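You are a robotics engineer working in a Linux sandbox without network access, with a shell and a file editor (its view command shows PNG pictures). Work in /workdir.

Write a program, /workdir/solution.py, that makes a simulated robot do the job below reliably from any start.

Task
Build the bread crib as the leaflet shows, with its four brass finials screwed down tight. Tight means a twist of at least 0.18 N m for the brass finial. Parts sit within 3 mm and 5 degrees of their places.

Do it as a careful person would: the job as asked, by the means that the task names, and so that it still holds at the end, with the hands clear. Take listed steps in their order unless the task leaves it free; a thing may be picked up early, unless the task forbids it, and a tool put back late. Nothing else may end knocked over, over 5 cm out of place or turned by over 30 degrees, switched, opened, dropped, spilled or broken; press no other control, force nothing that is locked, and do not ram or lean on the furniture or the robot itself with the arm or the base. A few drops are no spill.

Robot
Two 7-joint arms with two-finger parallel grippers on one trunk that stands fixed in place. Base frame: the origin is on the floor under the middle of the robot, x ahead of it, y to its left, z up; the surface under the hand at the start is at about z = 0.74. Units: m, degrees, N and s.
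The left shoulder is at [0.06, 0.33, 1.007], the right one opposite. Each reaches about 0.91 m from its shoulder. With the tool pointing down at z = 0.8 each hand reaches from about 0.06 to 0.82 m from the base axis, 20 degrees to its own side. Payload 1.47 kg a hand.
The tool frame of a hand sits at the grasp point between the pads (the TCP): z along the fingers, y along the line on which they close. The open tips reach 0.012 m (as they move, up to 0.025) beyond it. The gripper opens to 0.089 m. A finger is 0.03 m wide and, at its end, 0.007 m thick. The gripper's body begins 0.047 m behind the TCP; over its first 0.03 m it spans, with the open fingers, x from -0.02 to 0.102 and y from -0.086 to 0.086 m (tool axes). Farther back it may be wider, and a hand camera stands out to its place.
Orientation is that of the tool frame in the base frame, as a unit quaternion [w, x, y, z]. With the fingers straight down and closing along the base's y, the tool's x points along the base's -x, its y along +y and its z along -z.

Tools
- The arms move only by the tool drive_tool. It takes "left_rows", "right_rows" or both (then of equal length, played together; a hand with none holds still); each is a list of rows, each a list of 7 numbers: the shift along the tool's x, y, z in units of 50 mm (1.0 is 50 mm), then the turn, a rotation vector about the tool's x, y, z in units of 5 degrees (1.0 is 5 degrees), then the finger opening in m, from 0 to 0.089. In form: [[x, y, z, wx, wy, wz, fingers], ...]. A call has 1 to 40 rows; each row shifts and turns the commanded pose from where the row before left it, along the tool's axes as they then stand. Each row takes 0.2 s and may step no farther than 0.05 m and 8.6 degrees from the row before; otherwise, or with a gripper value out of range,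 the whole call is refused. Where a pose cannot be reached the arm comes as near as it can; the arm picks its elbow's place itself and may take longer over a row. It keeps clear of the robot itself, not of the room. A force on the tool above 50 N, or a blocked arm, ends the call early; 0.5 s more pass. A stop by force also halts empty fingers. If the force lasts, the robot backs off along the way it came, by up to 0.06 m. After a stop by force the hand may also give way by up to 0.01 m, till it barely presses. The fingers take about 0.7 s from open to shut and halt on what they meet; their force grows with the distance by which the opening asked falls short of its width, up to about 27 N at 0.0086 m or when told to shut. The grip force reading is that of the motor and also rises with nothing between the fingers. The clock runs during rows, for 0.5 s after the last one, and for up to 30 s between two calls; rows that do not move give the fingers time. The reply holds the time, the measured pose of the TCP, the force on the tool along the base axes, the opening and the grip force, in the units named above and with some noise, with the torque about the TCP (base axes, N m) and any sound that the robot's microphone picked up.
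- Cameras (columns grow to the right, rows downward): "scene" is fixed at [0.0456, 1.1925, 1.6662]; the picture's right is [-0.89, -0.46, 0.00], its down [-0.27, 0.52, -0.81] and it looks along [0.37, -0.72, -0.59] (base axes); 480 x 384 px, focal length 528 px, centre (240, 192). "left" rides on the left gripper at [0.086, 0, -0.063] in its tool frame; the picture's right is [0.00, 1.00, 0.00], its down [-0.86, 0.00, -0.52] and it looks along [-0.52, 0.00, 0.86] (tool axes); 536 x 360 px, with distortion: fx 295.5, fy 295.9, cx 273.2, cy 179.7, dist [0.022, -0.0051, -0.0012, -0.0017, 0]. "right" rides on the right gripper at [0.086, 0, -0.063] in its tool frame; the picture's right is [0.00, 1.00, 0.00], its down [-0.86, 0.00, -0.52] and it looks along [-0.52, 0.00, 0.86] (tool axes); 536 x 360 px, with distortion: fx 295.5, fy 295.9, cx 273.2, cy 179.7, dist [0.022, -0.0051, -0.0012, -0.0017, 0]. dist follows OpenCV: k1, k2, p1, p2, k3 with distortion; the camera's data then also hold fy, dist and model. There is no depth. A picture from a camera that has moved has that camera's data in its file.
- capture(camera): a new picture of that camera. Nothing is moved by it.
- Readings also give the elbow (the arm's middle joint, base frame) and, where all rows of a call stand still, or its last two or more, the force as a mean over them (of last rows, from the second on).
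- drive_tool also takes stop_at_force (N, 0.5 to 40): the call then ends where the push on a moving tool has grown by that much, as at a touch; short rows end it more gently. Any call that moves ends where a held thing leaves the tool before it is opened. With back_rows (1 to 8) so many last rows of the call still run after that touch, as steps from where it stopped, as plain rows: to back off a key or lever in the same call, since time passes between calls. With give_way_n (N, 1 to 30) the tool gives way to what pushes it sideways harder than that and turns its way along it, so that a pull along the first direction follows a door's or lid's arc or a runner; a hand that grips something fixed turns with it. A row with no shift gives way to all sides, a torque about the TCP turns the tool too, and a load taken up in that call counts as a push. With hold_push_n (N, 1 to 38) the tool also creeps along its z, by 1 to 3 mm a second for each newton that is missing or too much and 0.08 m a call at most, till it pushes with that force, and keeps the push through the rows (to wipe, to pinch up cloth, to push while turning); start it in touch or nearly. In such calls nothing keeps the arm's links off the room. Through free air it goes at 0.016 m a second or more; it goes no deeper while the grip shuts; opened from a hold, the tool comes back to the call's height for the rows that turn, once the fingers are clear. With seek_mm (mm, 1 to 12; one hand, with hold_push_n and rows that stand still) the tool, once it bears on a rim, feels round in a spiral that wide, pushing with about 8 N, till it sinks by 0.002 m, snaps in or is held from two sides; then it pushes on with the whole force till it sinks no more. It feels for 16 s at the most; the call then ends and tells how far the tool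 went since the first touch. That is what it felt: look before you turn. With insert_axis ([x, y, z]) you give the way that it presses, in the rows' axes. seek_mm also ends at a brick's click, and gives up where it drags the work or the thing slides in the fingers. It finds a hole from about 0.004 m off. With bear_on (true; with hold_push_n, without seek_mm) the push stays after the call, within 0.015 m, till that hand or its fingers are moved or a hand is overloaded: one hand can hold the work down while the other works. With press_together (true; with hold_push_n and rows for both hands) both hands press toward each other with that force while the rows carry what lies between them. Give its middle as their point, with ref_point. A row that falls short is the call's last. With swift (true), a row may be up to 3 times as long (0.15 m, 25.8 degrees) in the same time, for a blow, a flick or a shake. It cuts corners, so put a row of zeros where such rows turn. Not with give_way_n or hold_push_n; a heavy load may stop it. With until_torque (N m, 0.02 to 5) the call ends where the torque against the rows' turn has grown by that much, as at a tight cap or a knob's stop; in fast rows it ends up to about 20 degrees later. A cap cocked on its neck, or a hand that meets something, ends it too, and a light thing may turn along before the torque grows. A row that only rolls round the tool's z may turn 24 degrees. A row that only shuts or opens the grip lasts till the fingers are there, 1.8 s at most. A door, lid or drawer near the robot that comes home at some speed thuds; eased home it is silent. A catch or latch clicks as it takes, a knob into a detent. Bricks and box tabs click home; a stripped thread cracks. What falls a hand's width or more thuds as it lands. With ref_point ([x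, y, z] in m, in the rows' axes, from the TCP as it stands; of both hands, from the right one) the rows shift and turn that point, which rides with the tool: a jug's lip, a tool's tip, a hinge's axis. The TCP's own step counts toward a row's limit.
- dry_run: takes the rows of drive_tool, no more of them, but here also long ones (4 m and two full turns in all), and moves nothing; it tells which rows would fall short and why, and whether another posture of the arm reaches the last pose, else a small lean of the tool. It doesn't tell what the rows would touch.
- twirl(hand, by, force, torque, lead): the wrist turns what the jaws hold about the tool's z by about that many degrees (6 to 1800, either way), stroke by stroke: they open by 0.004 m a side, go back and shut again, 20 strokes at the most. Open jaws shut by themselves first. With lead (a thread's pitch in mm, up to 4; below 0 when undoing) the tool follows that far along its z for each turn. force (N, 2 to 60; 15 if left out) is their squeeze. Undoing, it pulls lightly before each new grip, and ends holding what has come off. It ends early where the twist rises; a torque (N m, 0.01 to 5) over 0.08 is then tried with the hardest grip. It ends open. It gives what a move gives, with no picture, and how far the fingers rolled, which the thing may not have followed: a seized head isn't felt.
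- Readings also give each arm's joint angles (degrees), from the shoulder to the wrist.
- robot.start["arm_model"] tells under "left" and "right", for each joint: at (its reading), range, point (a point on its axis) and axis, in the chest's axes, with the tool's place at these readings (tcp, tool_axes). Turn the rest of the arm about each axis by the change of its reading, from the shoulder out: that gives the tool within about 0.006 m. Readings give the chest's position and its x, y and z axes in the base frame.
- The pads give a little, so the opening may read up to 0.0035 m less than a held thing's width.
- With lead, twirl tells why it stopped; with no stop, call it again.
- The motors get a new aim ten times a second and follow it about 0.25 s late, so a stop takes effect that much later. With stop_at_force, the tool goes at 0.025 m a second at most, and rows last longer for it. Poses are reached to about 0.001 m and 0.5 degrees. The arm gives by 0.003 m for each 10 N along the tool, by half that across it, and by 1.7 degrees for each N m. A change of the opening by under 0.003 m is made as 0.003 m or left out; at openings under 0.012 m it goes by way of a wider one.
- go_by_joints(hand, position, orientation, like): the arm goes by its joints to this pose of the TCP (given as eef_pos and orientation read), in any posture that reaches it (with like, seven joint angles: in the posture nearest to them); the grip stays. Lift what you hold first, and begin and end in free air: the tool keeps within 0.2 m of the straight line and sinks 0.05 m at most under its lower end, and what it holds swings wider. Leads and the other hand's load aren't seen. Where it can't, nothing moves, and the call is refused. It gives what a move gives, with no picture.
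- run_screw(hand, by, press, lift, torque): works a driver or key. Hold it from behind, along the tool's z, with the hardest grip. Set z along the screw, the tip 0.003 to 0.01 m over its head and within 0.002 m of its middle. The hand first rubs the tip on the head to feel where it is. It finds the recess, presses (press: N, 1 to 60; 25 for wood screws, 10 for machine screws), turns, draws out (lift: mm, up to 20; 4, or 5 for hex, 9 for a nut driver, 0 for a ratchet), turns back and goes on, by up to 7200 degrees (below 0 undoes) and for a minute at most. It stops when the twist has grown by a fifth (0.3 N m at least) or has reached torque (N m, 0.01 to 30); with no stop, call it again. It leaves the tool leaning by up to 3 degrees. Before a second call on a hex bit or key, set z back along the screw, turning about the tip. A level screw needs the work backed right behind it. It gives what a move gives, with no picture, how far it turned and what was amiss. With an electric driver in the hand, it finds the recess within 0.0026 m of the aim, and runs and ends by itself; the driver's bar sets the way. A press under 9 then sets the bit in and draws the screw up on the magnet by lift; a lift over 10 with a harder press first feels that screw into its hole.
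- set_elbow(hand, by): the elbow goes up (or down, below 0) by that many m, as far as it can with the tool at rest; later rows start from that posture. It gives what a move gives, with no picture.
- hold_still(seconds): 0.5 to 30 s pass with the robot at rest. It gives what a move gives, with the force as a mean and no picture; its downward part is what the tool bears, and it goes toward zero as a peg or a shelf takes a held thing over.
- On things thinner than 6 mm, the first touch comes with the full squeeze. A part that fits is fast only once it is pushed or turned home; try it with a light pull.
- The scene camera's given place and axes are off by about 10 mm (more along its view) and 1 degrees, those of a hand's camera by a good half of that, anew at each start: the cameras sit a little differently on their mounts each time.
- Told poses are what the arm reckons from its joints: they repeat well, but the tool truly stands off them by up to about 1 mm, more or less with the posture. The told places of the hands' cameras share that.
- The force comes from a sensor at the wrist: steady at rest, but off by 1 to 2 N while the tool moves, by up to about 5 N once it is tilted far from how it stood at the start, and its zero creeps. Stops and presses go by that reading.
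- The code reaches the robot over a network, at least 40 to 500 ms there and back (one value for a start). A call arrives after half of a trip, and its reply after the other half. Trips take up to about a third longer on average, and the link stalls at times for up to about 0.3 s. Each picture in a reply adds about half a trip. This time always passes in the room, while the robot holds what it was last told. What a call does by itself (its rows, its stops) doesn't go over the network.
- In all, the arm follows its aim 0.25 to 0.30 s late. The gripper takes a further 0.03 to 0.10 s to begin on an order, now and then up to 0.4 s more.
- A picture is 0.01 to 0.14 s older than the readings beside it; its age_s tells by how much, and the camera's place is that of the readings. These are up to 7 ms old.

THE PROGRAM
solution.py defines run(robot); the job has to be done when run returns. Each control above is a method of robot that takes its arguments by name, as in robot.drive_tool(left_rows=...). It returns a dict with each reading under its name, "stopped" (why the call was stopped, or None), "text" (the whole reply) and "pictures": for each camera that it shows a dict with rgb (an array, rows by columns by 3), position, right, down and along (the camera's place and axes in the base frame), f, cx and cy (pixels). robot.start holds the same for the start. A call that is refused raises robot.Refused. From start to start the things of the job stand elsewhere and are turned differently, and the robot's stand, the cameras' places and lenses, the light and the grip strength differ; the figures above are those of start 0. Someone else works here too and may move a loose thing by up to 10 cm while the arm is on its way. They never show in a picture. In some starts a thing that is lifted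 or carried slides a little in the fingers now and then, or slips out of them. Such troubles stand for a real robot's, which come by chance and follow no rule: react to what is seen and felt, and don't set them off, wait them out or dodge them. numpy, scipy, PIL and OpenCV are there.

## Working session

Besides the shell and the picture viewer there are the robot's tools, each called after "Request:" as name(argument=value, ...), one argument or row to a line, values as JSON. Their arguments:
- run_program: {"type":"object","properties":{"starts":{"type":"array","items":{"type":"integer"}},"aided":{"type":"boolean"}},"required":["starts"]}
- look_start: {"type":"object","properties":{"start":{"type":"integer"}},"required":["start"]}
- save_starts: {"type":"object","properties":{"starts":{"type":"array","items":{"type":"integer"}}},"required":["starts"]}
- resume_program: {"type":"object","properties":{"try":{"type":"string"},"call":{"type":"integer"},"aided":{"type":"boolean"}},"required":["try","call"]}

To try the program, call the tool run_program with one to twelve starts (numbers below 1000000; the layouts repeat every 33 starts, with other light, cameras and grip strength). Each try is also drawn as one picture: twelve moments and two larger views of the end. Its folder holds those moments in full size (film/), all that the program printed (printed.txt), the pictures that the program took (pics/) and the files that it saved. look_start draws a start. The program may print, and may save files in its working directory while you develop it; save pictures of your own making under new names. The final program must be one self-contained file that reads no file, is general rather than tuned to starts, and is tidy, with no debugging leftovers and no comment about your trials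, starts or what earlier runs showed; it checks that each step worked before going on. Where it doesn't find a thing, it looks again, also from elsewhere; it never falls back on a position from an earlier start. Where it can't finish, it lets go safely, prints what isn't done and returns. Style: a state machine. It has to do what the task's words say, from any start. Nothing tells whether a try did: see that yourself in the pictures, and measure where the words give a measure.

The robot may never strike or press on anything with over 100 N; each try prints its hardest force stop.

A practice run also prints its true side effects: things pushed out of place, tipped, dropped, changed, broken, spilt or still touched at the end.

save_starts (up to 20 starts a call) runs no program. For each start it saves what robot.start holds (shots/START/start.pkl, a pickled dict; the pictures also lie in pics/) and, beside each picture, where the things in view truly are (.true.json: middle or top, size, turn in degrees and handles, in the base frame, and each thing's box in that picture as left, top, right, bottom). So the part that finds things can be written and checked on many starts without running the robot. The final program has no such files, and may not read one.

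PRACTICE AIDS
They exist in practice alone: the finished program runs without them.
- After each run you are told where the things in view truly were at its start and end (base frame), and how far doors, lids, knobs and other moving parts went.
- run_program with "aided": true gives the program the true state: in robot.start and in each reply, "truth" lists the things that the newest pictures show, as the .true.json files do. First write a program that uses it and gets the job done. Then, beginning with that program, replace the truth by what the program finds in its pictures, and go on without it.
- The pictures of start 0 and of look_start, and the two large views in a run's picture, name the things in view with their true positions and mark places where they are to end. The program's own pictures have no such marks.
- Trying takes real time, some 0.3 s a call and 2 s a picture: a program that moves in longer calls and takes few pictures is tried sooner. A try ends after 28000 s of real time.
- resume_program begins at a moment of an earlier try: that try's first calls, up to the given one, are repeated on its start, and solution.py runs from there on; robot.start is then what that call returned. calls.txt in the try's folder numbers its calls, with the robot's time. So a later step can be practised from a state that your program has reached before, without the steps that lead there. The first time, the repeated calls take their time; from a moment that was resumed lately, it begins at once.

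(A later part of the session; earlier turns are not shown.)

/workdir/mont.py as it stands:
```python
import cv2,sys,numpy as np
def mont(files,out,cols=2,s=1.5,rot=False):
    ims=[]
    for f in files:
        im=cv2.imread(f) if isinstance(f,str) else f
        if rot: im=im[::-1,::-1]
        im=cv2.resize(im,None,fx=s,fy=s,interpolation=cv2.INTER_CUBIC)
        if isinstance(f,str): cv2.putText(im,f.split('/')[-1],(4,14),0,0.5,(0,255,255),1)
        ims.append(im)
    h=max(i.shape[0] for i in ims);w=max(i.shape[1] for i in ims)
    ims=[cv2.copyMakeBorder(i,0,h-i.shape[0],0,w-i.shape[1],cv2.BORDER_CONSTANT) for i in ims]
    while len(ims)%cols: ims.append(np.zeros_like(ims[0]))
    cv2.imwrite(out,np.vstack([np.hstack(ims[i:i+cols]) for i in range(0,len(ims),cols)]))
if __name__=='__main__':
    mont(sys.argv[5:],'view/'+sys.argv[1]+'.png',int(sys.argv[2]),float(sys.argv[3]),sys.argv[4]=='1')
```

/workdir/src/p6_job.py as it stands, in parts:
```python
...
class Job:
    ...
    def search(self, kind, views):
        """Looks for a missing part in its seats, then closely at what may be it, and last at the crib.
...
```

Request:
run_program(
  starts=[239,241,242,248,249,252,254,255,256,257,259,263],
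)

```text
start 239: the program ran to its end; ended at 2346 s after 845 calls; force stops 0; side effects: none; picture: runs/039_start239/film.png
truly, at the start (base frame, m): crib base middle [0.501, 0.221, 0.808], turned -163.0 degrees; ash spindle middle [0.564, 0.499, 0.804], turned -90.0 degrees; ash spindle middle [0.564, 0.453, 0.804], turned -90.0 degrees; ash spindle middle [0.564, 0.407, 0.804], turned -90.0 degrees; ash spindle middle [0.564, 0.361, 0.804], turned -90.0 degrees; ash spindle middle [0.616, 0.499, 0.804], turned -90.0 degrees; ash spindle middle [0.616, 0.453, 0.804], turned -90.0 degrees; ash spindle middle [0.616, 0.407, 0.804], turned -90.0 degrees; ash spindle middle [0.616, 0.361, 0.804], turned -90.0 degrees; turned post middle [0.757, -0.058, 0.782], turned 47.0 degrees; turned post middle [0.492, -0.145, 0.782], turned -7.0 degrees; turned post middle [0.604, -0.241, 0.782], turned -67.0 degrees; turned post middle [0.605, -0.341, 0.782], turned 109.0 degrees; long rail middle [0.692, 0.315, 0.748], turned -88.0 degrees; short rail middle [0.504, -0.028, 0.748], turned 105.0 degrees; long rail middle [0.773, 0.335, 0.748], turned -102.0 degrees
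truly, at the end (base frame, m): crib base middle [0.522, 0.214, 0.807], turned -166.0 degrees; ash spindle middle [0.586, 0.177, 0.804], turned -145.0 degrees; ash spindle middle [0.535, 0.164, 0.804], turned -158.0 degrees; ash spindle middle [0.509, 0.265, 0.804], turned -98.0 degrees; ash spindle middle [0.421, 0.188, 0.804], turned 141.0 degrees; ash spindle middle [0.56, 0.277, 0.804], turned -116.0 degrees; ash spindle middle [0.623, 0.24, 0.804], turned -175.0 degrees; ash spindle middle [0.485, 0.151, 0.804], turned 84.0 degrees; ash spindle middle [0.459, 0.252, 0.804], turned -93.0 degrees; turned post middle [0.61, 0.29, 0.806], turned 81.0 degrees; turned post middle [0.636, 0.19, 0.806], turned 28.0 degrees; turned post middle [0.435, 0.138, 0.806], turned 74.0 degrees; turned post middle [0.409, 0.239, 0.806], turned -109.0 degrees; long rail middle [0.51, 0.264, 0.856], turned 14.0 degrees; short rail middle [0.623, 0.24, 0.856], turned 104.0 degrees; long rail middle [0.535, 0.163, 0.856], turned -166.0 degrees
grasp: the fingers did not close on the finial
align: the base is not where it was
align: the base is not where it was
tighten: stopped in row 12 (left hand): the held thing left the tool; the commanded pose is now the measured one
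The crib is built and its finials are tight.
real 3900 cpu 206 sim 2346.1

start 241: the program ran to its end; ended at 2012 s after 688 calls; force stops 0; side effects: none; picture: runs/039_start241/film.png
truly, at the start (base frame, m): crib base middle [0.532, 0.13, 0.807], turned -178.0 degrees; ash spindle middle [0.614, 0.499, 0.804], turned -90.0 degrees; ash spindle middle [0.614, 0.453, 0.804], turned -90.0 degrees; ash spindle middle [0.614, 0.407, 0.804], turned -90.0 degrees; ash spindle middle [0.614, 0.361, 0.804], turned -90.0 degrees; ash spindle middle [0.666, 0.499, 0.804], turned -90.0 degrees; ash spindle middle [0.666, 0.453, 0.804], turned -90.0 degrees; ash spindle middle [0.666, 0.407, 0.804], turned -90.0 degrees; ash spindle middle [0.666, 0.361, 0.804], turned -90.0 degrees; turned post middle [0.518, -0.005, 0.782], turned 89.0 degrees; turned post middle [0.54, -0.268, 0.782], turned -58.0 degrees; turned post middle [0.755, 0.068, 0.782], turned -5.0 degrees; turned post middle [0.743, -0.266, 0.782], turned -25.0 degrees; long rail middle [0.773, 0.435, 0.748], turned -91.0 degrees; short rail middle [0.63, -0.083, 0.748], turned -136.0 degrees; long rail middle [0.62, 0.256, 0.748], turned -172.0 degrees
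truly, at the end (base frame, m): crib base middle [0.508, 0.141, 0.807], turned -173.0 degrees; ash spindle middle [0.566, 0.096, 0.804], turned -174.0 degrees; ash spindle middle [0.514, 0.09, 0.804], turned -173.0 degrees; ash spindle middle [0.502, 0.193, 0.804], turned -113.0 degrees; ash spindle middle [0.45, 0.186, 0.804], turned -112.0 degrees; ash spindle middle [0.553, 0.199, 0.804], turned -111.0 degrees; ash spindle middle [0.611, 0.154, 0.804], turned 164.0 degrees; ash spindle middle [0.463, 0.083, 0.804], turned 75.0 degrees; ash spindle middle [0.405, 0.128, 0.804], turned 97.0 degrees; turned post middle [0.618, 0.103, 0.806], turned 96.0 degrees; turned post middle [0.398, 0.179, 0.806], turned 77.0 degrees; turned post middle [0.604, 0.206, 0.806], turned -6.0 degrees; turned post middle [0.412, 0.076, 0.806], turned 123.0 degrees; long rail middle [0.502, 0.193, 0.856], turned -173.0 degrees; short rail middle [0.405, 0.127, 0.856], turned -83.0 degrees; long rail middle [0.515, 0.09, 0.856], turned -173.0 degrees
align: the base is not where it was
align: the base is not where it was
The crib is built and its finials are tight.
real 3452 cpu 219 sim 2012.2

start 242: the program ran to its end; ended at 2233 s after 801 calls; force stops 0; side effects: none; picture: runs/039_start242/film.png
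truly, at the start (base frame, m): crib base middle [0.691, 0.011, 0.807], turned -90.0 degrees; ash spindle middle [0.664, 0.349, 0.804], turned -90.0 degrees; ash spindle middle [0.664, 0.303, 0.804], turned -90.0 degrees; ash spindle middle [0.664, 0.257, 0.804], turned -90.0 degrees; ash spindle middle [0.664, 0.211, 0.804], turned -90.0 degrees; ash spindle middle [0.716, 0.349, 0.804], turned -90.0 degrees; ash spindle middle [0.716, 0.303, 0.804], turned -90.0 degrees; ash spindle middle [0.716, 0.257, 0.804], turned -90.0 degrees; ash spindle middle [0.716, 0.211, 0.804], turned -90.0 degrees; turned post middle [0.842, -0.414, 0.782], turned -61.0 degrees; turned post middle [0.807, -0.073, 0.782], turned 14.0 degrees; turned post middle [0.716, -0.436, 0.782], turned -170.0 degrees; turned post middle [0.567, -0.09, 0.782], turned 113.0 degrees; long rail middle [0.808, 0.099, 0.748], turned -90.0 degrees; short rail middle [0.823, -0.211, 0.748], turned -55.0 degrees; long rail middle [0.65, 0.429, 0.748], turned 164.0 degrees
truly, at the end (base frame, m): crib base middle [0.66, -0.01, 0.807], turned -96.0 degrees; ash spindle middle [0.603, -0.055, 0.804], turned 84.0 degrees; ash spindle middle [0.718, 0.037, 0.804], turned -3.0 degrees; ash spindle middle [0.706, -0.067, 0.804], turned -164.0 degrees; ash spindle middle [0.712, -0.015, 0.804], turned -72.0 degrees; ash spindle middle [0.608, -0.004, 0.804], turned 84.0 degrees; ash spindle middle [0.614, 0.048, 0.804], turned -5.0 degrees; ash spindle middle [0.671, 0.094, 0.804], turned -74.0 degrees; ash spindle middle [0.649, -0.113, 0.804], turned -87.0 degrees; turned post middle [0.723, 0.088, 0.806], turned 1.0 degrees; turned post middle [0.701, -0.119, 0.806], turned 98.0 degrees; turned post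 middle [0.597, -0.108, 0.806], turned 142.0 degrees; turned post middle [0.62, 0.099, 0.806], turned -175.0 degrees; long rail middle [0.712, -0.016, 0.856], turned -96.0 degrees; short rail middle [0.671, 0.093, 0.856], turned -6.0 degrees; long rail middle [0.608, -0.004, 0.856], turned 84.0 degrees
carry: stopped in row 5 (right hand): the held thing left the tool; the commanded pose is now the measured one
approach: something is in the way at the long rail
align: the base is not where it was
The crib is built and its finials are tight.
real 3601 cpu 264 sim 2233.4

start 248: the program ran to its end; ended at 1660 s after 628 calls; force stops 0; side effects: none; picture: runs/039_start248/film.png
truly, at the start (base frame, m): crib base middle [0.497, 0.051, 0.807], turned 101.0 degrees; ash spindle middle [0.614, 0.349, 0.804], turned -90.0 degrees; ash spindle middle [0.614, 0.303, 0.804], turned -90.0 degrees; ash spindle middle [0.614, 0.257, 0.804], turned -90.0 degrees; ash spindle middle [0.614, 0.211, 0.804], turned -90.0 degrees; ash spindle middle [0.666, 0.349, 0.804], turned -90.0 degrees; ash spindle middle [0.666, 0.303, 0.804], turned -90.0 degrees; ash spindle middle [0.666, 0.257, 0.804], turned -90.0 degrees; ash spindle middle [0.666, 0.211, 0.804], turned -90.0 degrees; turned post middle [0.551, -0.245, 0.782], turned -62.0 degrees; turned post middle [0.868, -0.268, 0.782], turned -15.0 degrees; turned post middle [0.497, -0.298, 0.782], turned -102.0 degrees; turned post middle [0.789, -0.282, 0.782], turned -76.0 degrees; long rail middle [0.764, 0.189, 0.748], turned -91.0 degrees; short rail middle [0.642, -0.19, 0.748], turned -78.0 degrees; long rail middle [0.828, 0.141, 0.748], turned -86.0 degrees
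truly, at the end (base frame, m): crib base middle [0.496, 0.051, 0.807], turned 99.0 degrees; ash spindle middle [0.454, -0.009, 0.804], turned 106.0 degrees; ash spindle middle [0.548, 0.059, 0.804], turned -141.0 degrees; ash spindle middle [0.445, 0.042, 0.804], turned 160.0 degrees; ash spindle middle [0.48, 0.154, 0.804], turned -44.0 degrees; ash spindle middle [0.556, 0.008, 0.804], turned 159.0 degrees; ash spindle middle [0.513, -0.052, 0.804], turned -112.0 degrees; ash spindle middle [0.539, 0.11, 0.804], turned -21.0 degrees; ash spindle middle [0.437, 0.094, 0.804], turned 19.0 degrees; turned post middle [0.565, -0.044, 0.806], turned -93.0 degrees; turned post middle [0.462, -0.06, 0.806], turned -87.0 degrees; turned post middle [0.429, 0.145, 0.806], turned 37.0 degrees; turned post middle [0.531, 0.161, 0.806], turned 42.0 degrees; long rail middle [0.548, 0.059, 0.856], turned -81.0 degrees; short rail middle [0.513, -0.052, 0.856], turned -171.0 degrees; long rail middle [0.445, 0.043, 0.856], turned -81.0 degrees
carry: stopped in row 5 (left hand): the held thing left the tool; the commanded pose is now the measured one
The crib is built and its finials are tight.
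real 2774 cpu 190 sim 1660.0

start 249: the program ran to its end; ended at 1653 s after 559 calls; force stops 0; side effects: none; picture: runs/039_start249/film.png
truly, at the start (base frame, m): crib base middle [0.64, 0.014, 0.807], turned -90.0 degrees; ash spindle middle [0.614, 0.349, 0.804], turned -90.0 degrees; ash spindle middle [0.614, 0.303, 0.804], turned -90.0 degrees; ash spindle middle [0.614, 0.257, 0.804], turned -90.0 degrees; ash spindle middle [0.614, 0.211, 0.804], turned -90.0 degrees; ash spindle middle [0.666, 0.349, 0.804], turned -90.0 degrees; ash spindle middle [0.666, 0.303, 0.804], turned -90.0 degrees; ash spindle middle [0.666, 0.257, 0.804], turned -90.0 degrees; ash spindle middle [0.666, 0.211, 0.804], turned -90.0 degrees; turned post middle [0.69, -0.428, 0.782], turned 180.0 degrees; turned post middle [0.896, -0.311, 0.782], turned 94.0 degrees; turned post middle [0.679, -0.314, 0.782], turned -157.0 degrees; turned post middle [0.512, -0.458, 0.782], turned -76.0 degrees; long rail middle [0.76, 0.094, 0.748], turned 91.0 degrees; short rail middle [0.756, -0.206, 0.748], turned -120.0 degrees; long rail middle [0.815, 0.155, 0.748], turned -88.0 degrees
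truly, at the end (base frame, m): crib base middle [0.642, 0.015, 0.807], turned -91.0 degrees; ash spindle middle [0.589, -0.036, 0.804], turned 96.0 degrees; ash spindle middle [0.592, 0.068, 0.804], turned -1.0 degrees; ash spindle middle [0.694, 0.014, 0.804], turned -91.0 degrees; ash spindle middle [0.693, -0.038, 0.804], turned -134.0 degrees; ash spindle middle [0.696, 0.066, 0.804], turned -98.0 degrees; ash spindle middle [0.591, 0.016, 0.804], turned 148.0 degrees; ash spindle middle [0.645, 0.119, 0.804], turned -61.0 degrees; ash spindle middle [0.64, -0.089, 0.804], turned -101.0 degrees; turned post middle [0.593, 0.12, 0.806], turned -132.0 degrees; turned post middle [0.696, 0.118, 0.806], turned 92.0 degrees; turned post middle [0.692, -0.09, 0.806], turned 168.0 degrees; turned post middle [0.588, -0.087, 0.806], turned -100.0 degrees; long rail middle [0.591, 0.016, 0.856], turned 89.0 degrees; short rail middle [0.645, 0.119, 0.856], turned 179.0 degrees; long rail middle [0.695, 0.014, 0.856], turned -91.0 degrees
The crib is built and its finials are tight.
real 3119 cpu 157 sim 1652.7

start 252: the program ran to its end; ended at 1663 s after 601 calls; force stops 0; side effects: none; picture: runs/039_start252/film.png
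truly, at the start (base frame, m): crib base middle [0.653, 0.082, 0.807], turned -91.0 degrees; ash spindle middle [0.614, 0.399, 0.804], turned -90.0 degrees; ash spindle middle [0.614, 0.353, 0.804], turned -90.0 degrees; ash spindle middle [0.614, 0.307, 0.804], turned -90.0 degrees; ash spindle middle [0.614, 0.261, 0.804], turned -90.0 degrees; ash spindle middle [0.666, 0.399, 0.804], turned -90.0 degrees; ash spindle middle [0.666, 0.353, 0.804], turned -90.0 degrees; ash spindle middle [0.666, 0.307, 0.804], turned -90.0 degrees; ash spindle middle [0.666, 0.261, 0.804], turned -90.0 degrees; turned post middle [0.523, -0.19, 0.782], turned -2.0 degrees; turned post middle [0.504, 0.009, 0.782], turned -147.0 degrees; turned post middle [0.527, -0.106, 0.782], turned -34.0 degrees; turned post middle [0.645, -0.091, 0.782], turned 137.0 degrees; long rail middle [0.765, 0.191, 0.748], turned -87.0 degrees; short rail middle [0.82, -0.027, 0.748], turned 88.0 degrees; long rail middle [0.819, 0.195, 0.748], turned -87.0 degrees
truly, at the end (base frame, m): crib base middle [0.641, 0.078, 0.807], turned -97.0 degrees; ash spindle middle [0.686, 0.02, 0.804], turned 141.0 degrees; ash spindle middle [0.699, 0.124, 0.804], turned -98.0 degrees; ash spindle middle [0.654, 0.181, 0.804], turned -56.0 degrees; ash spindle middle [0.589, 0.085, 0.804], turned 139.0 degrees; ash spindle middle [0.692, 0.072, 0.804], turned -158.0 degrees; ash spindle middle [0.628, -0.025, 0.804], turned 171.0 degrees; ash spindle middle [0.595, 0.137, 0.804], turned -7.0 degrees; ash spindle middle [0.583, 0.033, 0.804], turned 172.0 degrees; turned post middle [0.705, 0.175, 0.806], turned 92.0 degrees; turned post middle [0.602, 0.188, 0.806], turned -114.0 degrees; turned post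 middle [0.576, -0.018, 0.806], turned -144.0 degrees; turned post middle [0.68, -0.032, 0.806], turned 129.0 degrees; long rail middle [0.589, 0.085, 0.856], turned 83.0 degrees; short rail middle [0.654, 0.181, 0.856], turned -8.0 degrees; long rail middle [0.692, 0.071, 0.856], turned -97.0 degrees
The crib is built and its finials are tight.
real 2893 cpu 195 sim 1662.6

start 254: the program ran to its end; ended at 1858 s after 681 calls; force stops 0; side effects: none; picture: runs/039_start254/film.png
truly, at the start (base frame, m): crib base middle [0.482, 0.149, 0.807], turned 152.0 degrees; ash spindle middle [0.564, 0.449, 0.804], turned -90.0 degrees; ash spindle middle [0.564, 0.403, 0.804], turned -90.0 degrees; ash spindle middle [0.564, 0.357, 0.804], turned -90.0 degrees; ash spindle middle [0.564, 0.311, 0.804], turned -90.0 degrees; ash spindle middle [0.616, 0.449, 0.804], turned -90.0 degrees; ash spindle middle [0.616, 0.403, 0.804], turned -90.0 degrees; ash spindle middle [0.616, 0.357, 0.804], turned -90.0 degrees; ash spindle middle [0.616, 0.311, 0.804], turned -90.0 degrees; turned post middle [0.444, -0.131, 0.782], turned 113.0 degrees; turned post middle [0.774, 0.002, 0.782], turned 14.0 degrees; turned post middle [0.557, -0.381, 0.782], turned -25.0 degrees; turned post middle [0.589, -0.056, 0.782], turned -97.0 degrees; long rail middle [0.697, 0.355, 0.748], turned 75.0 degrees; short rail middle [0.719, 0.057, 0.748], turned -86.0 degrees; long rail middle [0.782, 0.231, 0.748], turned -89.0 degrees
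truly, at the end (base frame, m): crib base middle [0.498, 0.139, 0.807], turned 162.0 degrees; ash spindle middle [0.564, 0.172, 0.804], turned -135.0 degrees; ash spindle middle [0.514, 0.188, 0.804], turned -138.0 degrees; ash spindle middle [0.465, 0.204, 0.804], turned -18.0 degrees; ash spindle middle [0.4, 0.171, 0.804], turned 13.0 degrees; ash spindle middle [0.532, 0.073, 0.804], turned 162.0 degrees; ash spindle middle [0.482, 0.089, 0.804], turned 166.0 degrees; ash spindle middle [0.597, 0.107, 0.804], turned -108.0 degrees; ash spindle middle [0.433, 0.105, 0.804], turned 102.0 degrees; turned post middle [0.613, 0.157, 0.806], turned -171.0 degrees; turned post middle [0.384, 0.121, 0.806], turned 136.0 degrees; turned post middle [0.582, 0.057, 0.806], turned -127.0 degrees; long rail middle [0.515, 0.189, 0.856], turned -18.0 degrees; short rail middle [0.4, 0.171, 0.856], turned 72.0 degrees; long rail middle [0.483, 0.09, 0.856], turned -18.0 degrees; short rail middle [0.597, 0.107, 0.856], turned -108.0 degrees
align: the base is not where it was
align: the base is not where it was
The crib is built and its finials are tight.
real 3356 cpu 162 sim 1858.2

start 255: the program ran to its end; ended at 1736 s after 638 calls; force stops 0; side effects: none; picture: runs/039_start255/film.png
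truly, at the start (base frame, m): crib base middle [0.587, -0.056, 0.807], turned 1.0 degrees; ash spindle middle [0.614, 0.399, 0.804], turned -90.0 degrees; ash spindle middle [0.614, 0.353, 0.804], turned -90.0 degrees; ash spindle middle [0.614, 0.307, 0.804], turned -90.0 degrees; ash spindle middle [0.614, 0.261, 0.804], turned -90.0 degrees; ash spindle middle [0.666, 0.399, 0.804], turned -90.0 degrees; ash spindle middle [0.666, 0.353, 0.804], turned -90.0 degrees; ash spindle middle [0.666, 0.307, 0.804], turned -90.0 degrees; ash spindle middle [0.666, 0.261, 0.804], turned -90.0 degrees; turned post middle [0.464, -0.359, 0.782], turned -4.0 degrees; turned post middle [0.835, -0.308, 0.782], turned -63.0 degrees; turned post middle [0.649, -0.439, 0.782], turned -124.0 degrees; turned post middle [0.644, -0.303, 0.782], turned 24.0 degrees; long rail middle [0.765, 0.187, 0.748], turned -85.0 degrees; short rail middle [0.665, -0.203, 0.748], turned 171.0 degrees; long rail middle [0.841, 0.234, 0.748], turned -89.0 degrees
truly, at the end (base frame, m): crib base middle [0.569, -0.066, 0.807], turned 0.0 degrees; ash spindle middle [0.569, -0.118, 0.804], turned 125.0 degrees; ash spindle middle [0.569, -0.014, 0.804], turned -122.0 degrees; ash spindle middle [0.621, -0.118, 0.804], turned -110.0 degrees; ash spindle middle [0.517, -0.014, 0.804], turned 100.0 degrees; ash spindle middle [0.621, -0.015, 0.804], turned -135.0 degrees; ash spindle middle [0.517, -0.118, 0.804], turned 55.0 degrees; ash spindle middle [0.465, -0.066, 0.804], turned 150.0 degrees; ash spindle middle [0.673, -0.067, 0.804], turned -160.0 degrees; turned post middle [0.465, -0.014, 0.806], turned 126.0 degrees; turned post middle [0.674, -0.014, 0.806], turned -72.0 degrees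; turned post middle [0.464, -0.118, 0.806], turned 15.0 degrees; turned post middle [0.673, -0.119, 0.806], turned -14.0 degrees; long rail middle [0.57, -0.015, 0.856], turned 0.0 degrees; short rail middle [0.673, -0.066, 0.856], turned -90.0 degrees; long rail middle [0.569, -0.118, 0.856], turned 0.0 degrees
carry: stopped in row 8 (left hand): the held thing left the tool; the commanded pose is now the measured one
The crib is built and its finials are tight.
real 3322 cpu 241 sim 1735.6

start 256: the program ran to its end; ended at 1935 s after 709 calls; force stops 0; side effects: none; picture: runs/039_start256/film.png
truly, at the start (base frame, m): crib base middle [0.647, 0.007, 0.807], turned -85.0 degrees; ash spindle middle [0.614, 0.349, 0.804], turned -90.0 degrees; ash spindle middle [0.614, 0.303, 0.804], turned -90.0 degrees; ash spindle middle [0.614, 0.257, 0.804], turned -90.0 degrees; ash spindle middle [0.614, 0.211, 0.804], turned -90.0 degrees; ash spindle middle [0.666, 0.349, 0.804], turned -90.0 degrees; ash spindle middle [0.666, 0.303, 0.804], turned -90.0 degrees; ash spindle middle [0.666, 0.257, 0.804], turned -90.0 degrees; ash spindle middle [0.666, 0.211, 0.804], turned -90.0 degrees; turned post middle [0.507, -0.09, 0.782], turned -8.0 degrees; turned post middle [0.782, -0.505, 0.782], turned -139.0 degrees; turned post middle [0.602, -0.397, 0.782], turned -141.0 degrees; turned post middle [0.691, -0.159, 0.782], turned -111.0 degrees; long rail middle [0.76, 0.145, 0.748], turned -91.0 degrees; short rail middle [0.735, -0.318, 0.748], turned 107.0 degrees; long rail middle [0.81, 0.276, 0.748], turned 91.0 degrees
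truly, at the end (base frame, m): crib base middle [0.646, 0.01, 0.807], turned -86.0 degrees; ash spindle middle [0.599, -0.046, 0.804], turned 102.0 degrees; ash spindle middle [0.591, 0.058, 0.804], turned 4.0 degrees; ash spindle middle [0.639, 0.113, 0.804], turned -46.0 degrees; ash spindle middle [0.702, -0.038, 0.804], turned -140.0 degrees; ash spindle middle [0.694, 0.065, 0.804], turned -87.0 degrees; ash spindle middle [0.595, 0.006, 0.804], turned 155.0 degrees; ash spindle middle [0.654, -0.094, 0.804], turned -106.0 degrees; ash spindle middle [0.698, 0.013, 0.804], turned -77.0 degrees; turned post middle [0.691, 0.117, 0.806], turned 66.0 degrees; turned post middle [0.587, 0.11, 0.806], turned -62.0 degrees; turned post middle [0.706, -0.09, 0.806], turned -121.0 degrees; turned post middle [0.603, -0.098, 0.806], turned -177.0 degrees; long rail middle [0.699, 0.013, 0.856], turned -86.0 degrees; short rail middle [0.654, -0.094, 0.856], turned -176.0 degrees; long rail middle [0.595, 0.006, 0.856], turned 94.0 degrees
carry: stopped in row 4 (right hand): the held thing left the tool; the commanded pose is now the measured one
carry: stopped in row 4 (left hand): the held thing left the tool; the commanded pose is now the measured one
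carry: stopped in row 4 (left hand): the held thing left the tool; the commanded pose is now the measured one
The crib is built and its finials are tight.
real 3133 cpu 293 sim 1935.3

start 257: the program ran to its end; ended at 1872 s after 615 calls; force stops 0; side effects: none; picture: runs/039_start257/film.png
truly, at the start (base frame, m): crib base middle [0.595, 0.0, 0.807], turned -90.0 degrees; ash spindle middle [0.564, 0.349, 0.804], turned -90.0 degrees; ash spindle middle [0.564, 0.303, 0.804], turned -90.0 degrees; ash spindle middle [0.564, 0.257, 0.804], turned -90.0 degrees; ash spindle middle [0.564, 0.211, 0.804], turned -90.0 degrees; ash spindle middle [0.616, 0.349, 0.804], turned -90.0 degrees; ash spindle middle [0.616, 0.303, 0.804], turned -90.0 degrees; ash spindle middle [0.616, 0.257, 0.804], turned -90.0 degrees; ash spindle middle [0.616, 0.211, 0.804], turned -90.0 degrees; turned post middle [0.458, 0.092, 0.782], turned -50.0 degrees; turned post middle [0.589, -0.29, 0.782], turned -18.0 degrees; turned post middle [0.843, -0.191, 0.782], turned 85.0 degrees; turned post middle [0.437, -0.104, 0.782], turned -136.0 degrees; long rail middle [0.71, 0.16, 0.748], turned -95.0 degrees; short rail middle [0.516, -0.211, 0.748], turned 175.0 degrees; long rail middle [0.775, 0.17, 0.748], turned -91.0 degrees
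truly, at the end (base frame, m): crib base middle [0.6, -0.002, 0.807], turned -93.0 degrees; ash spindle middle [0.652, -0.005, 0.804], turned -165.0 degrees; ash spindle middle [0.545, -0.051, 0.804], turned 156.0 degrees; ash spindle middle [0.605, 0.102, 0.804], turned -63.0 degrees; ash spindle middle [0.548, 0.001, 0.804], turned 156.0 degrees; ash spindle middle [0.649, -0.056, 0.804], turned 145.0 degrees; ash spindle middle [0.654, 0.048, 0.804], turned -32.0 degrees; ash spindle middle [0.595, -0.105, 0.804], turned -122.0 degrees; ash spindle middle [0.551, 0.053, 0.804], turned -3.0 degrees; turned post middle [0.657, 0.099, 0.806], turned 18.0 degrees; turned post middle [0.554, 0.105, 0.806], turned 109.0 degrees; turned post middle [0.543, -0.103, 0.806], turned -7.0 degrees; turned post middle [0.647, -0.108, 0.806], turned 140.0 degrees; long rail middle [0.652, -0.005, 0.856], turned -93.0 degrees; short rail middle [0.595, -0.106, 0.856], turned 177.0 degrees; long rail middle [0.548, 0.001, 0.856], turned -93.0 degrees
carry: stopped in row 5 (right hand): the held thing left the tool; the commanded pose is now the measured one
The crib is built and its finials are tight.
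real 3391 cpu 189 sim 1871.7

start 259: the program ran to its end; ended at 1771 s after 675 calls; force stops 0; side effects: none; picture: runs/039_start259/film.png
truly, at the start (base frame, m): crib base middle [0.562, 0.04, 0.807], turned 161.0 degrees; ash spindle middle [0.614, 0.349, 0.804], turned -90.0 degrees; ash spindle middle [0.614, 0.303, 0.804], turned -90.0 degrees; ash spindle middle [0.614, 0.257, 0.804], turned -90.0 degrees; ash spindle middle [0.614, 0.211, 0.804], turned -90.0 degrees; ash spindle middle [0.666, 0.349, 0.804], turned -90.0 degrees; ash spindle middle [0.666, 0.303, 0.804], turned -90.0 degrees; ash spindle middle [0.666, 0.257, 0.804], turned -90.0 degrees; ash spindle middle [0.666, 0.211, 0.804], turned -90.0 degrees; turned post middle [0.814, -0.028, 0.782], turned -10.0 degrees; turned post middle [0.614, -0.304, 0.782], turned -21.0 degrees; turned post middle [0.479, -0.106, 0.782], turned 68.0 degrees; turned post middle [0.545, -0.497, 0.782], turned 10.0 degrees; long rail middle [0.756, 0.222, 0.748], turned 88.0 degrees; short rail middle [0.795, -0.14, 0.748], turned -114.0 degrees; long rail middle [0.818, 0.159, 0.748], turned -92.0 degrees
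truly, at the end (base frame, m): crib base middle [0.56, 0.038, 0.807], turned 158.0 degrees; ash spindle middle [0.627, 0.067, 0.804], turned -143.0 degrees; ash spindle middle [0.54, -0.01, 0.804], turned -142.0 degrees; ash spindle middle [0.579, 0.087, 0.804], turned -82.0 degrees; ash spindle middle [0.531, 0.106, 0.804], turned -73.0 degrees; ash spindle middle [0.589, -0.029, 0.804], turned 151.0 degrees; ash spindle middle [0.656, 0.0, 0.804], turned -162.0 degrees; ash spindle middle [0.492, 0.009, 0.804], turned 99.0 degrees; ash spindle middle [0.463, 0.077, 0.804], turned 122.0 degrees; turned post middle [0.444, 0.029, 0.806], turned 112.0 degrees; turned post middle [0.637, -0.048, 0.806], turned -85.0 degrees; turned post middle [0.675, 0.048, 0.806], turned 146.0 degrees; turned post middle [0.483, 0.125, 0.806], turned 157.0 degrees; long rail middle [0.579, 0.086, 0.856], turned 158.0 degrees; short rail middle [0.656, -0.001, 0.856], turned 68.0 degrees; long rail middle [0.541, -0.01, 0.856], turned -22.0 degrees
carry: stopped in row 4 (right hand): the held thing left the tool; the commanded pose is now the measured one
grasp: the fingers did not close on the finial
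The crib is built and its finials are tight.
real 2859 cpu 171 sim 1770.9

start 263: the program ran to its end; ended at 1417 s after 540 calls; force stops 0; side effects: none; picture: runs/039_start263/film.png
truly, at the start (base frame, m): crib base middle [0.544, 0.067, 0.807], turned -89.0 degrees; ash spindle middle [0.564, 0.399, 0.804], turned -90.0 degrees; ash spindle middle [0.564, 0.353, 0.804], turned -90.0 degrees; ash spindle middle [0.564, 0.307, 0.804], turned -90.0 degrees; ash spindle middle [0.564, 0.261, 0.804], turned -90.0 degrees; ash spindle middle [0.616, 0.399, 0.804], turned -90.0 degrees; ash spindle middle [0.616, 0.353, 0.804], turned -90.0 degrees; ash spindle middle [0.616, 0.307, 0.804], turned -90.0 degrees; ash spindle middle [0.616, 0.261, 0.804], turned -90.0 degrees; turned post middle [0.799, -0.228, 0.782], turned 122.0 degrees; turned post middle [0.515, -0.285, 0.782], turned 150.0 degrees; turned post middle [0.862, -0.197, 0.782], turned -166.0 degrees; long rail middle [0.729, 0.229, 0.748], turned 115.0 degrees; short rail middle [0.695, -0.123, 0.748], turned -92.0 degrees; long rail middle [0.664, 0.498, 0.748], turned -166.0 degrees; short rail middle [0.762, -0.047, 0.748], turned -107.0 degrees
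truly, at the end (base frame, m): crib base middle [0.549, 0.075, 0.807], turned -89.0 degrees; ash spindle middle [0.601, 0.076, 0.804], turned -160.0 degrees; ash spindle middle [0.6, 0.128, 0.804], turned -92.0 degrees; ash spindle middle [0.551, -0.029, 0.804], turned -131.0 degrees; ash spindle middle [0.496, 0.126, 0.804], turned 1.0 degrees; ash spindle middle [0.602, 0.024, 0.804], turned 149.0 degrees; ash spindle middle [0.498, 0.022, 0.804], turned 99.0 degrees; ash spindle middle [0.547, 0.179, 0.804], turned -59.0 degrees; ash spindle middle [0.497, 0.074, 0.804], turned 151.0 degrees; turned post middle [0.499, -0.03, 0.806], turned 73.0 degrees; turned post middle [0.602, -0.028, 0.806], turned 100.0 degrees; long rail middle [0.497, 0.074, 0.856], turned 91.0 degrees; short rail middle [0.55, -0.029, 0.856], turned -179.0 degrees; long rail middle [0.601, 0.075, 0.856], turned 91.0 degrees; short rail middle [0.547, 0.179, 0.856], turned -180.0 degrees; brass finial middle [0.495, 0.178, 0.878], turned -109.0 degrees
The crib is built and its finials are tight.
real 2657 cpu 142 sim 1416.9
```

```bash
cd /workdir; for s in 239 241 242 254; do echo == $s; grep -B5 -A3 "!! align" runs/039_start$s/log.txt | grep -v "recover\|survey" | cut -c1-150; done
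```

```text
== 239
[539 1519] retry left w 0.0256
[539 1519] carry left w 0.0256
[541 1529]     -> left finial cost 1.6 open 0.046 [614. 200. 894.] [140.3   0.7  -0.1] crib cpu 0
[542 1529]     fit held finial 0.14 [-1.1 -0.1 -0.3] [ 0.   0.1 -0. ]
[542 1529]     fit  base 0.02 [ 0.5 -4.   0. ] [0.  0.  0.5]
[542 1529] !! align Setback('the base is not where it was')
[543 1530] carry left w 0.0272
[544 1539]     -> left finial cost -0.1 open 0.046 [479.   1. 770.] [-1.8  0.  -0.1] SPARE cpu 0
--
[628 1788] retry left w 0.0256
[628 1788] carry left w 0.0256
[630 1798]     -> left finial cost 2.4 open 0.046 [638. 206. 894.] [142.    0.8  -0.2] crib cpu 0
[631 1798]     fit held finial 0.08 [-0.4  0.1 -0.5] [0.  0.2 0. ]
[631 1798]     fit  base 0.03 [ 0.9 -6.3  0. ] [0.  0.  2.3]
[631 1798] !! align Setback('the base is not where it was')
[632 1800] carry left w 0.0272
[634 1809]     -> left finial cost -0.1 open 0.046 [480.   0. 770.] [-1.9  0.  -0.2] SPARE cpu 1
== 241
[378 1140] retry right w 0.0255
[378 1140] carry right w 0.0255
[380 1150]     -> right finial cost 1.1 open 0.046 [427. 179. 894.] [137.4  -0.1  -0.1] crib cpu 0
[381 1150]     fit held finial 0.13 [-1.  0. -1.] [-0.  -0.1 -0. ]
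[381 1150]     fit  base 0.08 [-4.   4.1 -0. ] [-0.   0.   1.2]
[381 1150] !! align Setback('the base is not where it was')
[382 1152] carry right w 0.0255
[383 1159]     -> right finial cost -0.2 open 0.046 [639. -80. 771.] [-3.3 -0.   0.1] SPARE cpu 0
--
[510 1511]     fit held finial 0.67 [ 0.2  0.3 -0. ] [ 0.  -0.1 -0. ]
[510 1511] carry right w 0.0255
[511 1519]     -> right finial cost 1.6 open 0.046 [613.  91. 894.] [137.1  -0.   -0.1] crib cpu 0
[512 1519]     fit held finial 0.34 [ 0.  -0.2  1.4] [ 0. -0.  0.]
[512 1519]     fit  base 0.05 [ 4.1 -2.8 -0. ] [-0.   0.   2.8]
[512 1519] !! align Setback('the base is not where it was')
[513 1521] carry right w 0.0255
[514 1528]     -> right finial cost -0.2 open 0.046 [ 620. -100.  769.] [-2.3  0.   0.1] SPARE cpu 1
== 242
[668 1874] retry right w 0.0256
[668 1874] carry right w 0.0256
[670 1885]     -> right finial cost 1.5 open 0.046 [709. -97. 895.] [138.7  -0.2   0. ] crib cpu 0
[671 1885]     fit held finial 0.11 [-0.9 -0.  -0.6] [-0.   0.1  0. ]
[671 1885]     fit  base 0.05 [ 0.7  1.2 -0. ] [ 0.   0.  -4.2]
[671 1885] !! align Setback('the base is not where it was')
[672 1886] carry right w 0.0256
[673 1893]     -> right finial cost -0.1 open 0.046 [479. 159. 771.] [ 0.6 -0.  -0.1] SPARE cpu 1
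== 254
[418 1156]     fit held finial 0.39 [ 0.8 -0.1  0. ] [ 0.  0. -0.]
[418 1156] carry left w 0.0255
[419 1162]     -> left finial cost 1.7 open 0.046 [593. 144. 893.] [141.3  -0.1  -0.1] crib cpu 0
[420 1162]     fit held finial 0.62 [-0.  -0.2 -0.4] [-0.   0.1 -0. ]
[420 1162]     fit  base 0.08 [-0.9 -1.   0. ] [-0.   0.   0.4]
[420 1162] !! align Setback('the base is not where it was')
[421 1164] carry left w 0.0255
[422 1171]     -> left finial cost -0.2 open 0.046 [641. -21. 770.] [ 1.1  0.  -0.1] SPARE cpu 1
--
[487 1348] retry right w 0.0255
[487 1348] carry right w 0.0255
[489 1358]     -> right finial cost 1.5 open 0.046 [554.  71. 894.] [138.9   0.   -0.1] crib cpu 0
[490 1358]     fit held finial 0.37 [-1.1 -0.1 -1.2] [-0.   0.1 -0. ]
[490 1358]     fit  base 0.05 [-3.6 -4.3  0. ] [-0.  -0.   3.7]
[490 1358] !! align Setback('the base is not where it was')
[491 1360] carry right w 0.0258
[492 1367]     -> right finial cost -0.2 open 0.046 [639. -21. 771.] [11.9 -0.  -0.1] SPARE cpu 1
```

```bash
cd /workdir; grep -B5 -A14 "!! tighten" runs/039_start239/log.txt | cut -c1-170; echo; grep -B4 "!! approach" runs/039_start242/log.txt | cut -c1-170; echo; grep -B4 "!! grasp" runs/039_start{239,259}/log.txt -h | cut -c1-170
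cat > endv.py <<'E'
import cv2,glob,numpy as np,sys
from mont import mont
ims=[]
for d in sorted(glob.glob(f'runs/{sys.argv[1]}_start*')):
    p=[x for x in sorted(glob.glob(d+'/pics/*.png'),key=lambda f:int(f.split('/')[-1].split('_')[0])) if 'scene' not in x][-5:]
    def gold(f):
        h=cv2.cvtColor(cv2.imread(f),cv2.COLOR_BGR2HSV); m=((h[...,0]>17)&(h[...,0]<32)&(h[...,1]>170)).astype(np.uint8)
        m=cv2.dilate(m,np.ones((9,9))); n,l,st,c=cv2.connectedComponentsWithStats(m)
        return sum(1+0.1*(min(x,y,536-x,360-y)>25) for a,(x,y) in zip(st[1:,4],c[1:]) if 500<a<9000)
    im=cv2.imread(max(p,key=gold)); cv2.putText(im,d.split('start')[-1],(4,350),0,1,(0,255,255),2); ims.append(im)
mont(ims,'view/endv.png',4,0.85)
E
python endv.py 039
```

```text
[735 2092]     stroke 12 [-0.4, -0.1, 1.0] [0.05, -0.06, -0.05] 0.897 
[739 2102]     stroke 12 [-1.7, 0.4, 1.1] [-0.08, -0.19, -0.04] 0.896 
[743 2113]     stroke 12 [-1.6, 0.3, 1.2] [0.02, -0.08, -0.04] 0.8954 
[747 2123]     stroke 12 [-0.4, -1.1, 1.1] [0.03, -0.13, -0.11] 0.8946 stopped in row 10 
[747 2123] tighten left w 0.0256
[751 2132] !! tighten Setback('stopped in row 12 (left hand): the held thing left the tool; the commanded pose is now the measured one')
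[751 2132] recover left w 0.0000
[753 2134] survey left w 0.0115
[781 2189]     fit  base 0.24 [-13.3  -5.9  -0. ] [-0.  -0.  -5.1]
[807 2255]     fit  base 0.68 [ 0.5  2.1 -0.3] [ 0.1  0.1 -2.9]
[807 2255]      [('base', 524, 215, 0), ('leaflet', 907, 146, 0), ('rack', 591, 431, 0)]
[807 2255] regrip left w 0.0121
[810 2272]     fit  base 0.55 [ 0.2  0.4 -0. ] [-0. -0. -0.]
[811 2276]     lower False h 2.2 e [ 0.3 -0.1  0.2] [0.1 0.  0.1] F [-0.5, -0.2, 1.3] J [11, 149]
[811 2276] engage left w 0.0380
[813 2278]     stroke 36 [0.1, -0.1, 1.2] [-0.03, -0.03, -0.12] 0.8959 stopped in row 2 (
[814 2280]     tug idle 1.2 before 1.2 now [0.8, -0.3, -2.1] z 895.9
[815 2282]     tug idle 1.2 before 1.2 now [-1.5, 0.1, 1.2] z 895.9
[815 2282] screw left w 0.0256
[819 2287]     stroke 12 [0.6, -0.2, 1.3] [-0.01, -0.08, -0.1] 0.8957 stopped in row 2 (

[377 988]      [('base', 662, 5, 0), ('leaflet', 954, 103, 0), ('rack', 691, 280, 0), ('long rail', 808, 97, 0), ('long rail', 650, 428, 0), ('short rail', 729, -372, 0),
[377 988]     -> left long rail cost 0.5 open 0.044 [650. 428. 767.] [-25.1  -0.    0.1] None cpu 2
[380 1004]     fit  long rail 1.00 [0.4 0.1 0. ] [ 0.   0.  -0.1]
[381 1012]     lower True h 12.9 e [0.9 1.1 0. ] [0.1 0.1 0.1] F [-0.3, 0.4, 1.4] J [-2, -26]
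[381 1012] !! approach Setback('something is in the way at the long rail')

[482 1349]     fit  finial 1.00 [-0.5 -1.2 -0. ] [-0.   0.   0.1]
[482 1349]     -> left finial cost 0.5 open 0.046 [620. -61. 770.] [ 5. -0. -0.] None cpu 1
[485 1365]     fit  finial 0.94 [ 2.   1.2 -0. ] [0.  0.  0.1]
[486 1374]     lower False h -0.1 e [ 0.  -0.3 -0.1] [-0.1  0.1 -0.5] F [-0.1, -0.1, 1.1] J [0, 4]
[487 1376] !! grasp Setback('the fingers did not close on the finial')
--
[565 1482]     fit  finial 1.00 [-0.1 -0.1 -0. ] [-0.  0.  0.]
[565 1482]     -> left finial cost 0.5 open 0.046 [ 460. -100.  770.] [-12.9  -0.   -0. ] None cpu 2
[569 1498]     fit  finial 0.94 [ 0.1  0.4 -0. ] [ 0.   0.  -0.3]
[570 1507]     lower False h 0.7 e [0.7 0.  0.7] [-0.1 -0.5  0.3] F [-0.9, -0.3, 0.0] J [19, -2]
[571 1508] !! grasp Setback('the fingers did not close on the finial')
```

View /workdir/view/endv.png

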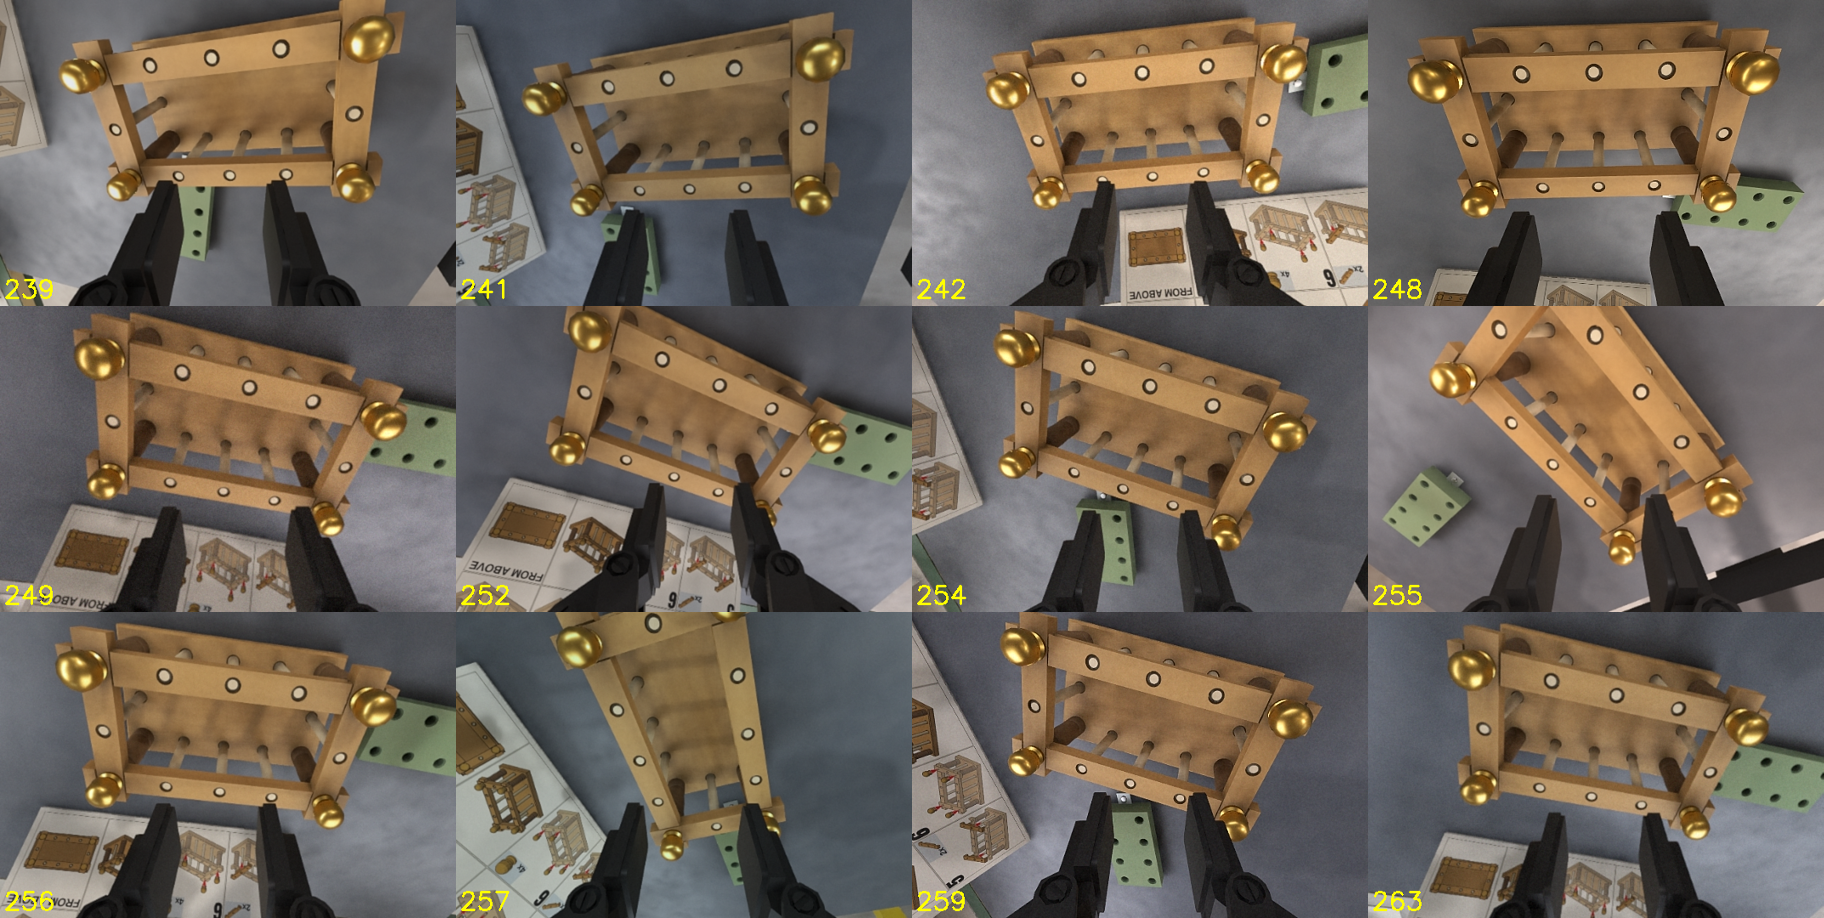

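```bash
cd /workdir; for s in 239 241 242 254; do echo == $s; grep -B6 "\] retry" runs/039_start$s/log.txt | grep -v "fit \|retry\|engage" | cut -c1-150; done; echo; for d in runs/0{28,29,30,39}_*; do echo -n "${d#runs/}:$(grep -B2 '\] retry' $d/log.txt | grep -c tug) "; done
```

```text
== 239
[537 1508]     lower True h 5.5 e [ 1.2 -0.4  0. ] [-0.   0.  -0.2] F [-0.2, -0.3, 1.4] J [-30, 131]
[538 1516]     stroke 36 [0.8, -0.5, 1.2] [-0.11, -0.13, 0.0] 0.9004 
[539 1519]     tug idle 0.1 before 1.2 now [-0.7, -0.2, -1.5] z 900.5
--
[618 1750]     lower True h 7.8 e [ 0.8 -0.2  0. ] [0.1 0.1 0.2] F [-0.7, -0.1, 0.1] J [-1, 143]
[619 1758]     stroke 36 [-0.1, -1.1, 1.4] [-0.02, -0.03, -0.01] 0.9037 
[620 1760]     tug idle 0.7 before 1.4 now [-0.1, -0.2, 0.4] z 904.8
--
[626 1777]     lower True h 7.0 e [-0.1  0.4  0. ] [-0.1 -0.1 -0.2] F [-0.2, -0.1, 1.4] J [1, 142]
[627 1785]     stroke 36 [-0.7, -2.8, 1.7] [0.04, 0.02, 0.02] 0.9009 
[628 1788]     tug idle 0.4 before 1.7 now [-0.7, -2.6, 0.8] z 901.0
== 241
[376 1130]     lower True h 6.2 e [-0.5  0.3  0. ] [-0.1  0.1  0.4] F [0.0, -0.2, 0.4] J [15, -132]
[377 1138]     stroke 36 [-2.1, 1.7, -2.0] [0.08, -0.02, 0.02] 0.8997 
[378 1140]     tug idle -0.8 before -2.0 now [-2.0, 1.9, -3.2] z 899.8
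== 242
[666 1864]     lower True h 5.1 e [ 0.4 -0.   0. ] [0.2 0.1 0. ] F [-0.2, 0.2, 0.6] J [23, -131]
[667 1872]     stroke 36 [0.4, -2.9, -0.6] [-0.18, 0.09, 0.0] 0.8995 
[668 1874]     tug idle -0.9 before -0.6 now [0.6, -2.4, -3.0] z 899.5
== 254
[475 1304]     lower True h 6.1 e [-0.9 -0.6  0. ] [0.1 0.2 0.1] F [-1.2, -0.7, -5.2] J [20, -132]
[476 1312]     stroke 36 [-0.1, 0.2, -2.4] [-0.02, -0.01, 0.01] 0.9009 
[477 1314]     tug idle -2.3 before -2.4 now [0.0, 0.4, -2.4] z 902.9
--
[483 1331]     lower True h 9.7 e [-0.3 -0.2  0. ] [0.3 0.4 0.2] F [-1.1, -0.6, -1.8] J [18, -133]
[484 1337]     drive_tool stopped in row 3 (right hand): it sank and bears again, or is held from two sides; the commanded pose is now the measured on
[485 1338]     lower True h 6.2 e [-0.1 -0.   0. ] [0.1 0.  0. ] F [-0.3, 0.1, -1.2] J [18, -132]
[486 1346]     stroke 36 [-0.9, -3.9, -2.0] [0.01, -0.1, 0.03] 0.8977 
[487 1348]     tug idle -2.6 before -2.0 now [0.8, -3.1, -4.7] z 897.7
--
[568 1572]     lower True h 6.4 e [-0.3 -0.8  0. ] [ 0.1 -0.  -0. ] F [0.3, -1.3, -4.7] J [-19, 133]
[569 1580]     stroke 36 [0.1, -0.2, -1.4] [0.03, 0.0, 0.01] 0.9024 
[570 1582]     tug idle -1.2 before -1.4 now [0.3, -0.4, -1.1] z 904.4

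028_start33:0 028_start34:0 028_start35:0 028_start36:0 028_start37:0 028_start38:0 028_start39:0 028_start40:0 028_start41:0 028_start42:0 028_start43:0 028_start44:0 029_start45:0 029_start46:0 029_start47:0 029_start48:0 029_start49:0 029_start50:0 029_start51:0 029_start52:0 029_start53:0 029_start54:0 029_start55:0 029_start77:0 030_start56:0 030_start57:0 030_start58:0 030_start59:0 030_start60:0 030_start61:0 030_start62:0 030_start63:0 030_start64:0 030_start65:0 030_start80:0 030_start87:0 039_start239:3 039_start241:1 039_start242:1 039_start248:0 039_start249:0 039_start252:0 039_start254:3 039_start255:0 039_start256:0 039_start257:1 039_start259:0 039_start263:0 
```

```bash
cd /workdir; python - <<'E'
import re,glob,numpy as np
for b in ('028','029','030','039'):
    v=[]
    for run in sorted(glob.glob(f'runs/{b}_*')):
        L=open(run+'/log.txt').read().split('\n')
        for i,l in enumerate(L):
            if ' tug ' in l and 'stroke' in L[i-1]:
                m=re.search(r'idle (\S+) before (\S+) now \[(.*?)\] z (\S+)',l)
                v.append(round(float(m[3].split(',')[2])-float(m[1]),1))
    print(b,sorted(v))
E
cat rp.py | head -50
```

```text
028 []
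029 []
030 []
039 [-7.3, -6.9, -6.9, -6.8, -6.7, -6.6, -6.6, -6.6, -6.5, -6.5, -6.5, -6.4, -6.4, -6.4, -6.3, -6.3, -6.2, -6.2, -6.2, -6.2, -6.1, -6.1, -5.8, -5.8, -5.6, -5.6, -5.4, -5.4, -5.3, -5.1, -5.1, -5.0, -4.9, -4.9, -4.9, -4.9, -4.8, -4.5, -4.4, -4.3, -4.3, -4.0, -4.0, -4.0, -3.9, -3.7, -3.3, -3.1, -2.9, -2.4, -2.1, -2.1, -1.6, -0.3, -0.1, 0.1, 0.3, 0.4]
# job with the calibration of a recorded run, and views of any of its pictures
from dv import *
exec(src('p1_geo.py','p2_arm.py','p3_shapes.py','p4_view.py','p5_plan.py','p6_job.py'))
np.set_printoptions(precision=1,suppress=True,linewidth=200)
def job_of(run):
    rec=load(run);r=R();r.start=rec[0][2];job=Job(r);arms={a.side:a for a in job.arms}
    def view(i):
        j=max(k for k in range(i) if rec[k][0]!='capture' and 'refused' not in rec[k][2])
        s=rec[i][1]['camera'];arms[s].reply=rec[j][2];return View(arms[s],unpack(rec[i][2]['pictures'][s]))
    caps=[i for i,c in enumerate(rec) if c[0]=='capture'];vs=[view(i) for i in caps[:22]]
    for k in (0,6): vs[k].arm.table_colour=table_colour(vs[k:k+6])
    rounds=[vs[12:17],vs[17:22]];job.look_round=lambda *a:rounds.pop(0)
    job.find_crib(vs[:12]);job.find_the_rest(vs[:12])
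    return job,rec,view,caps
```

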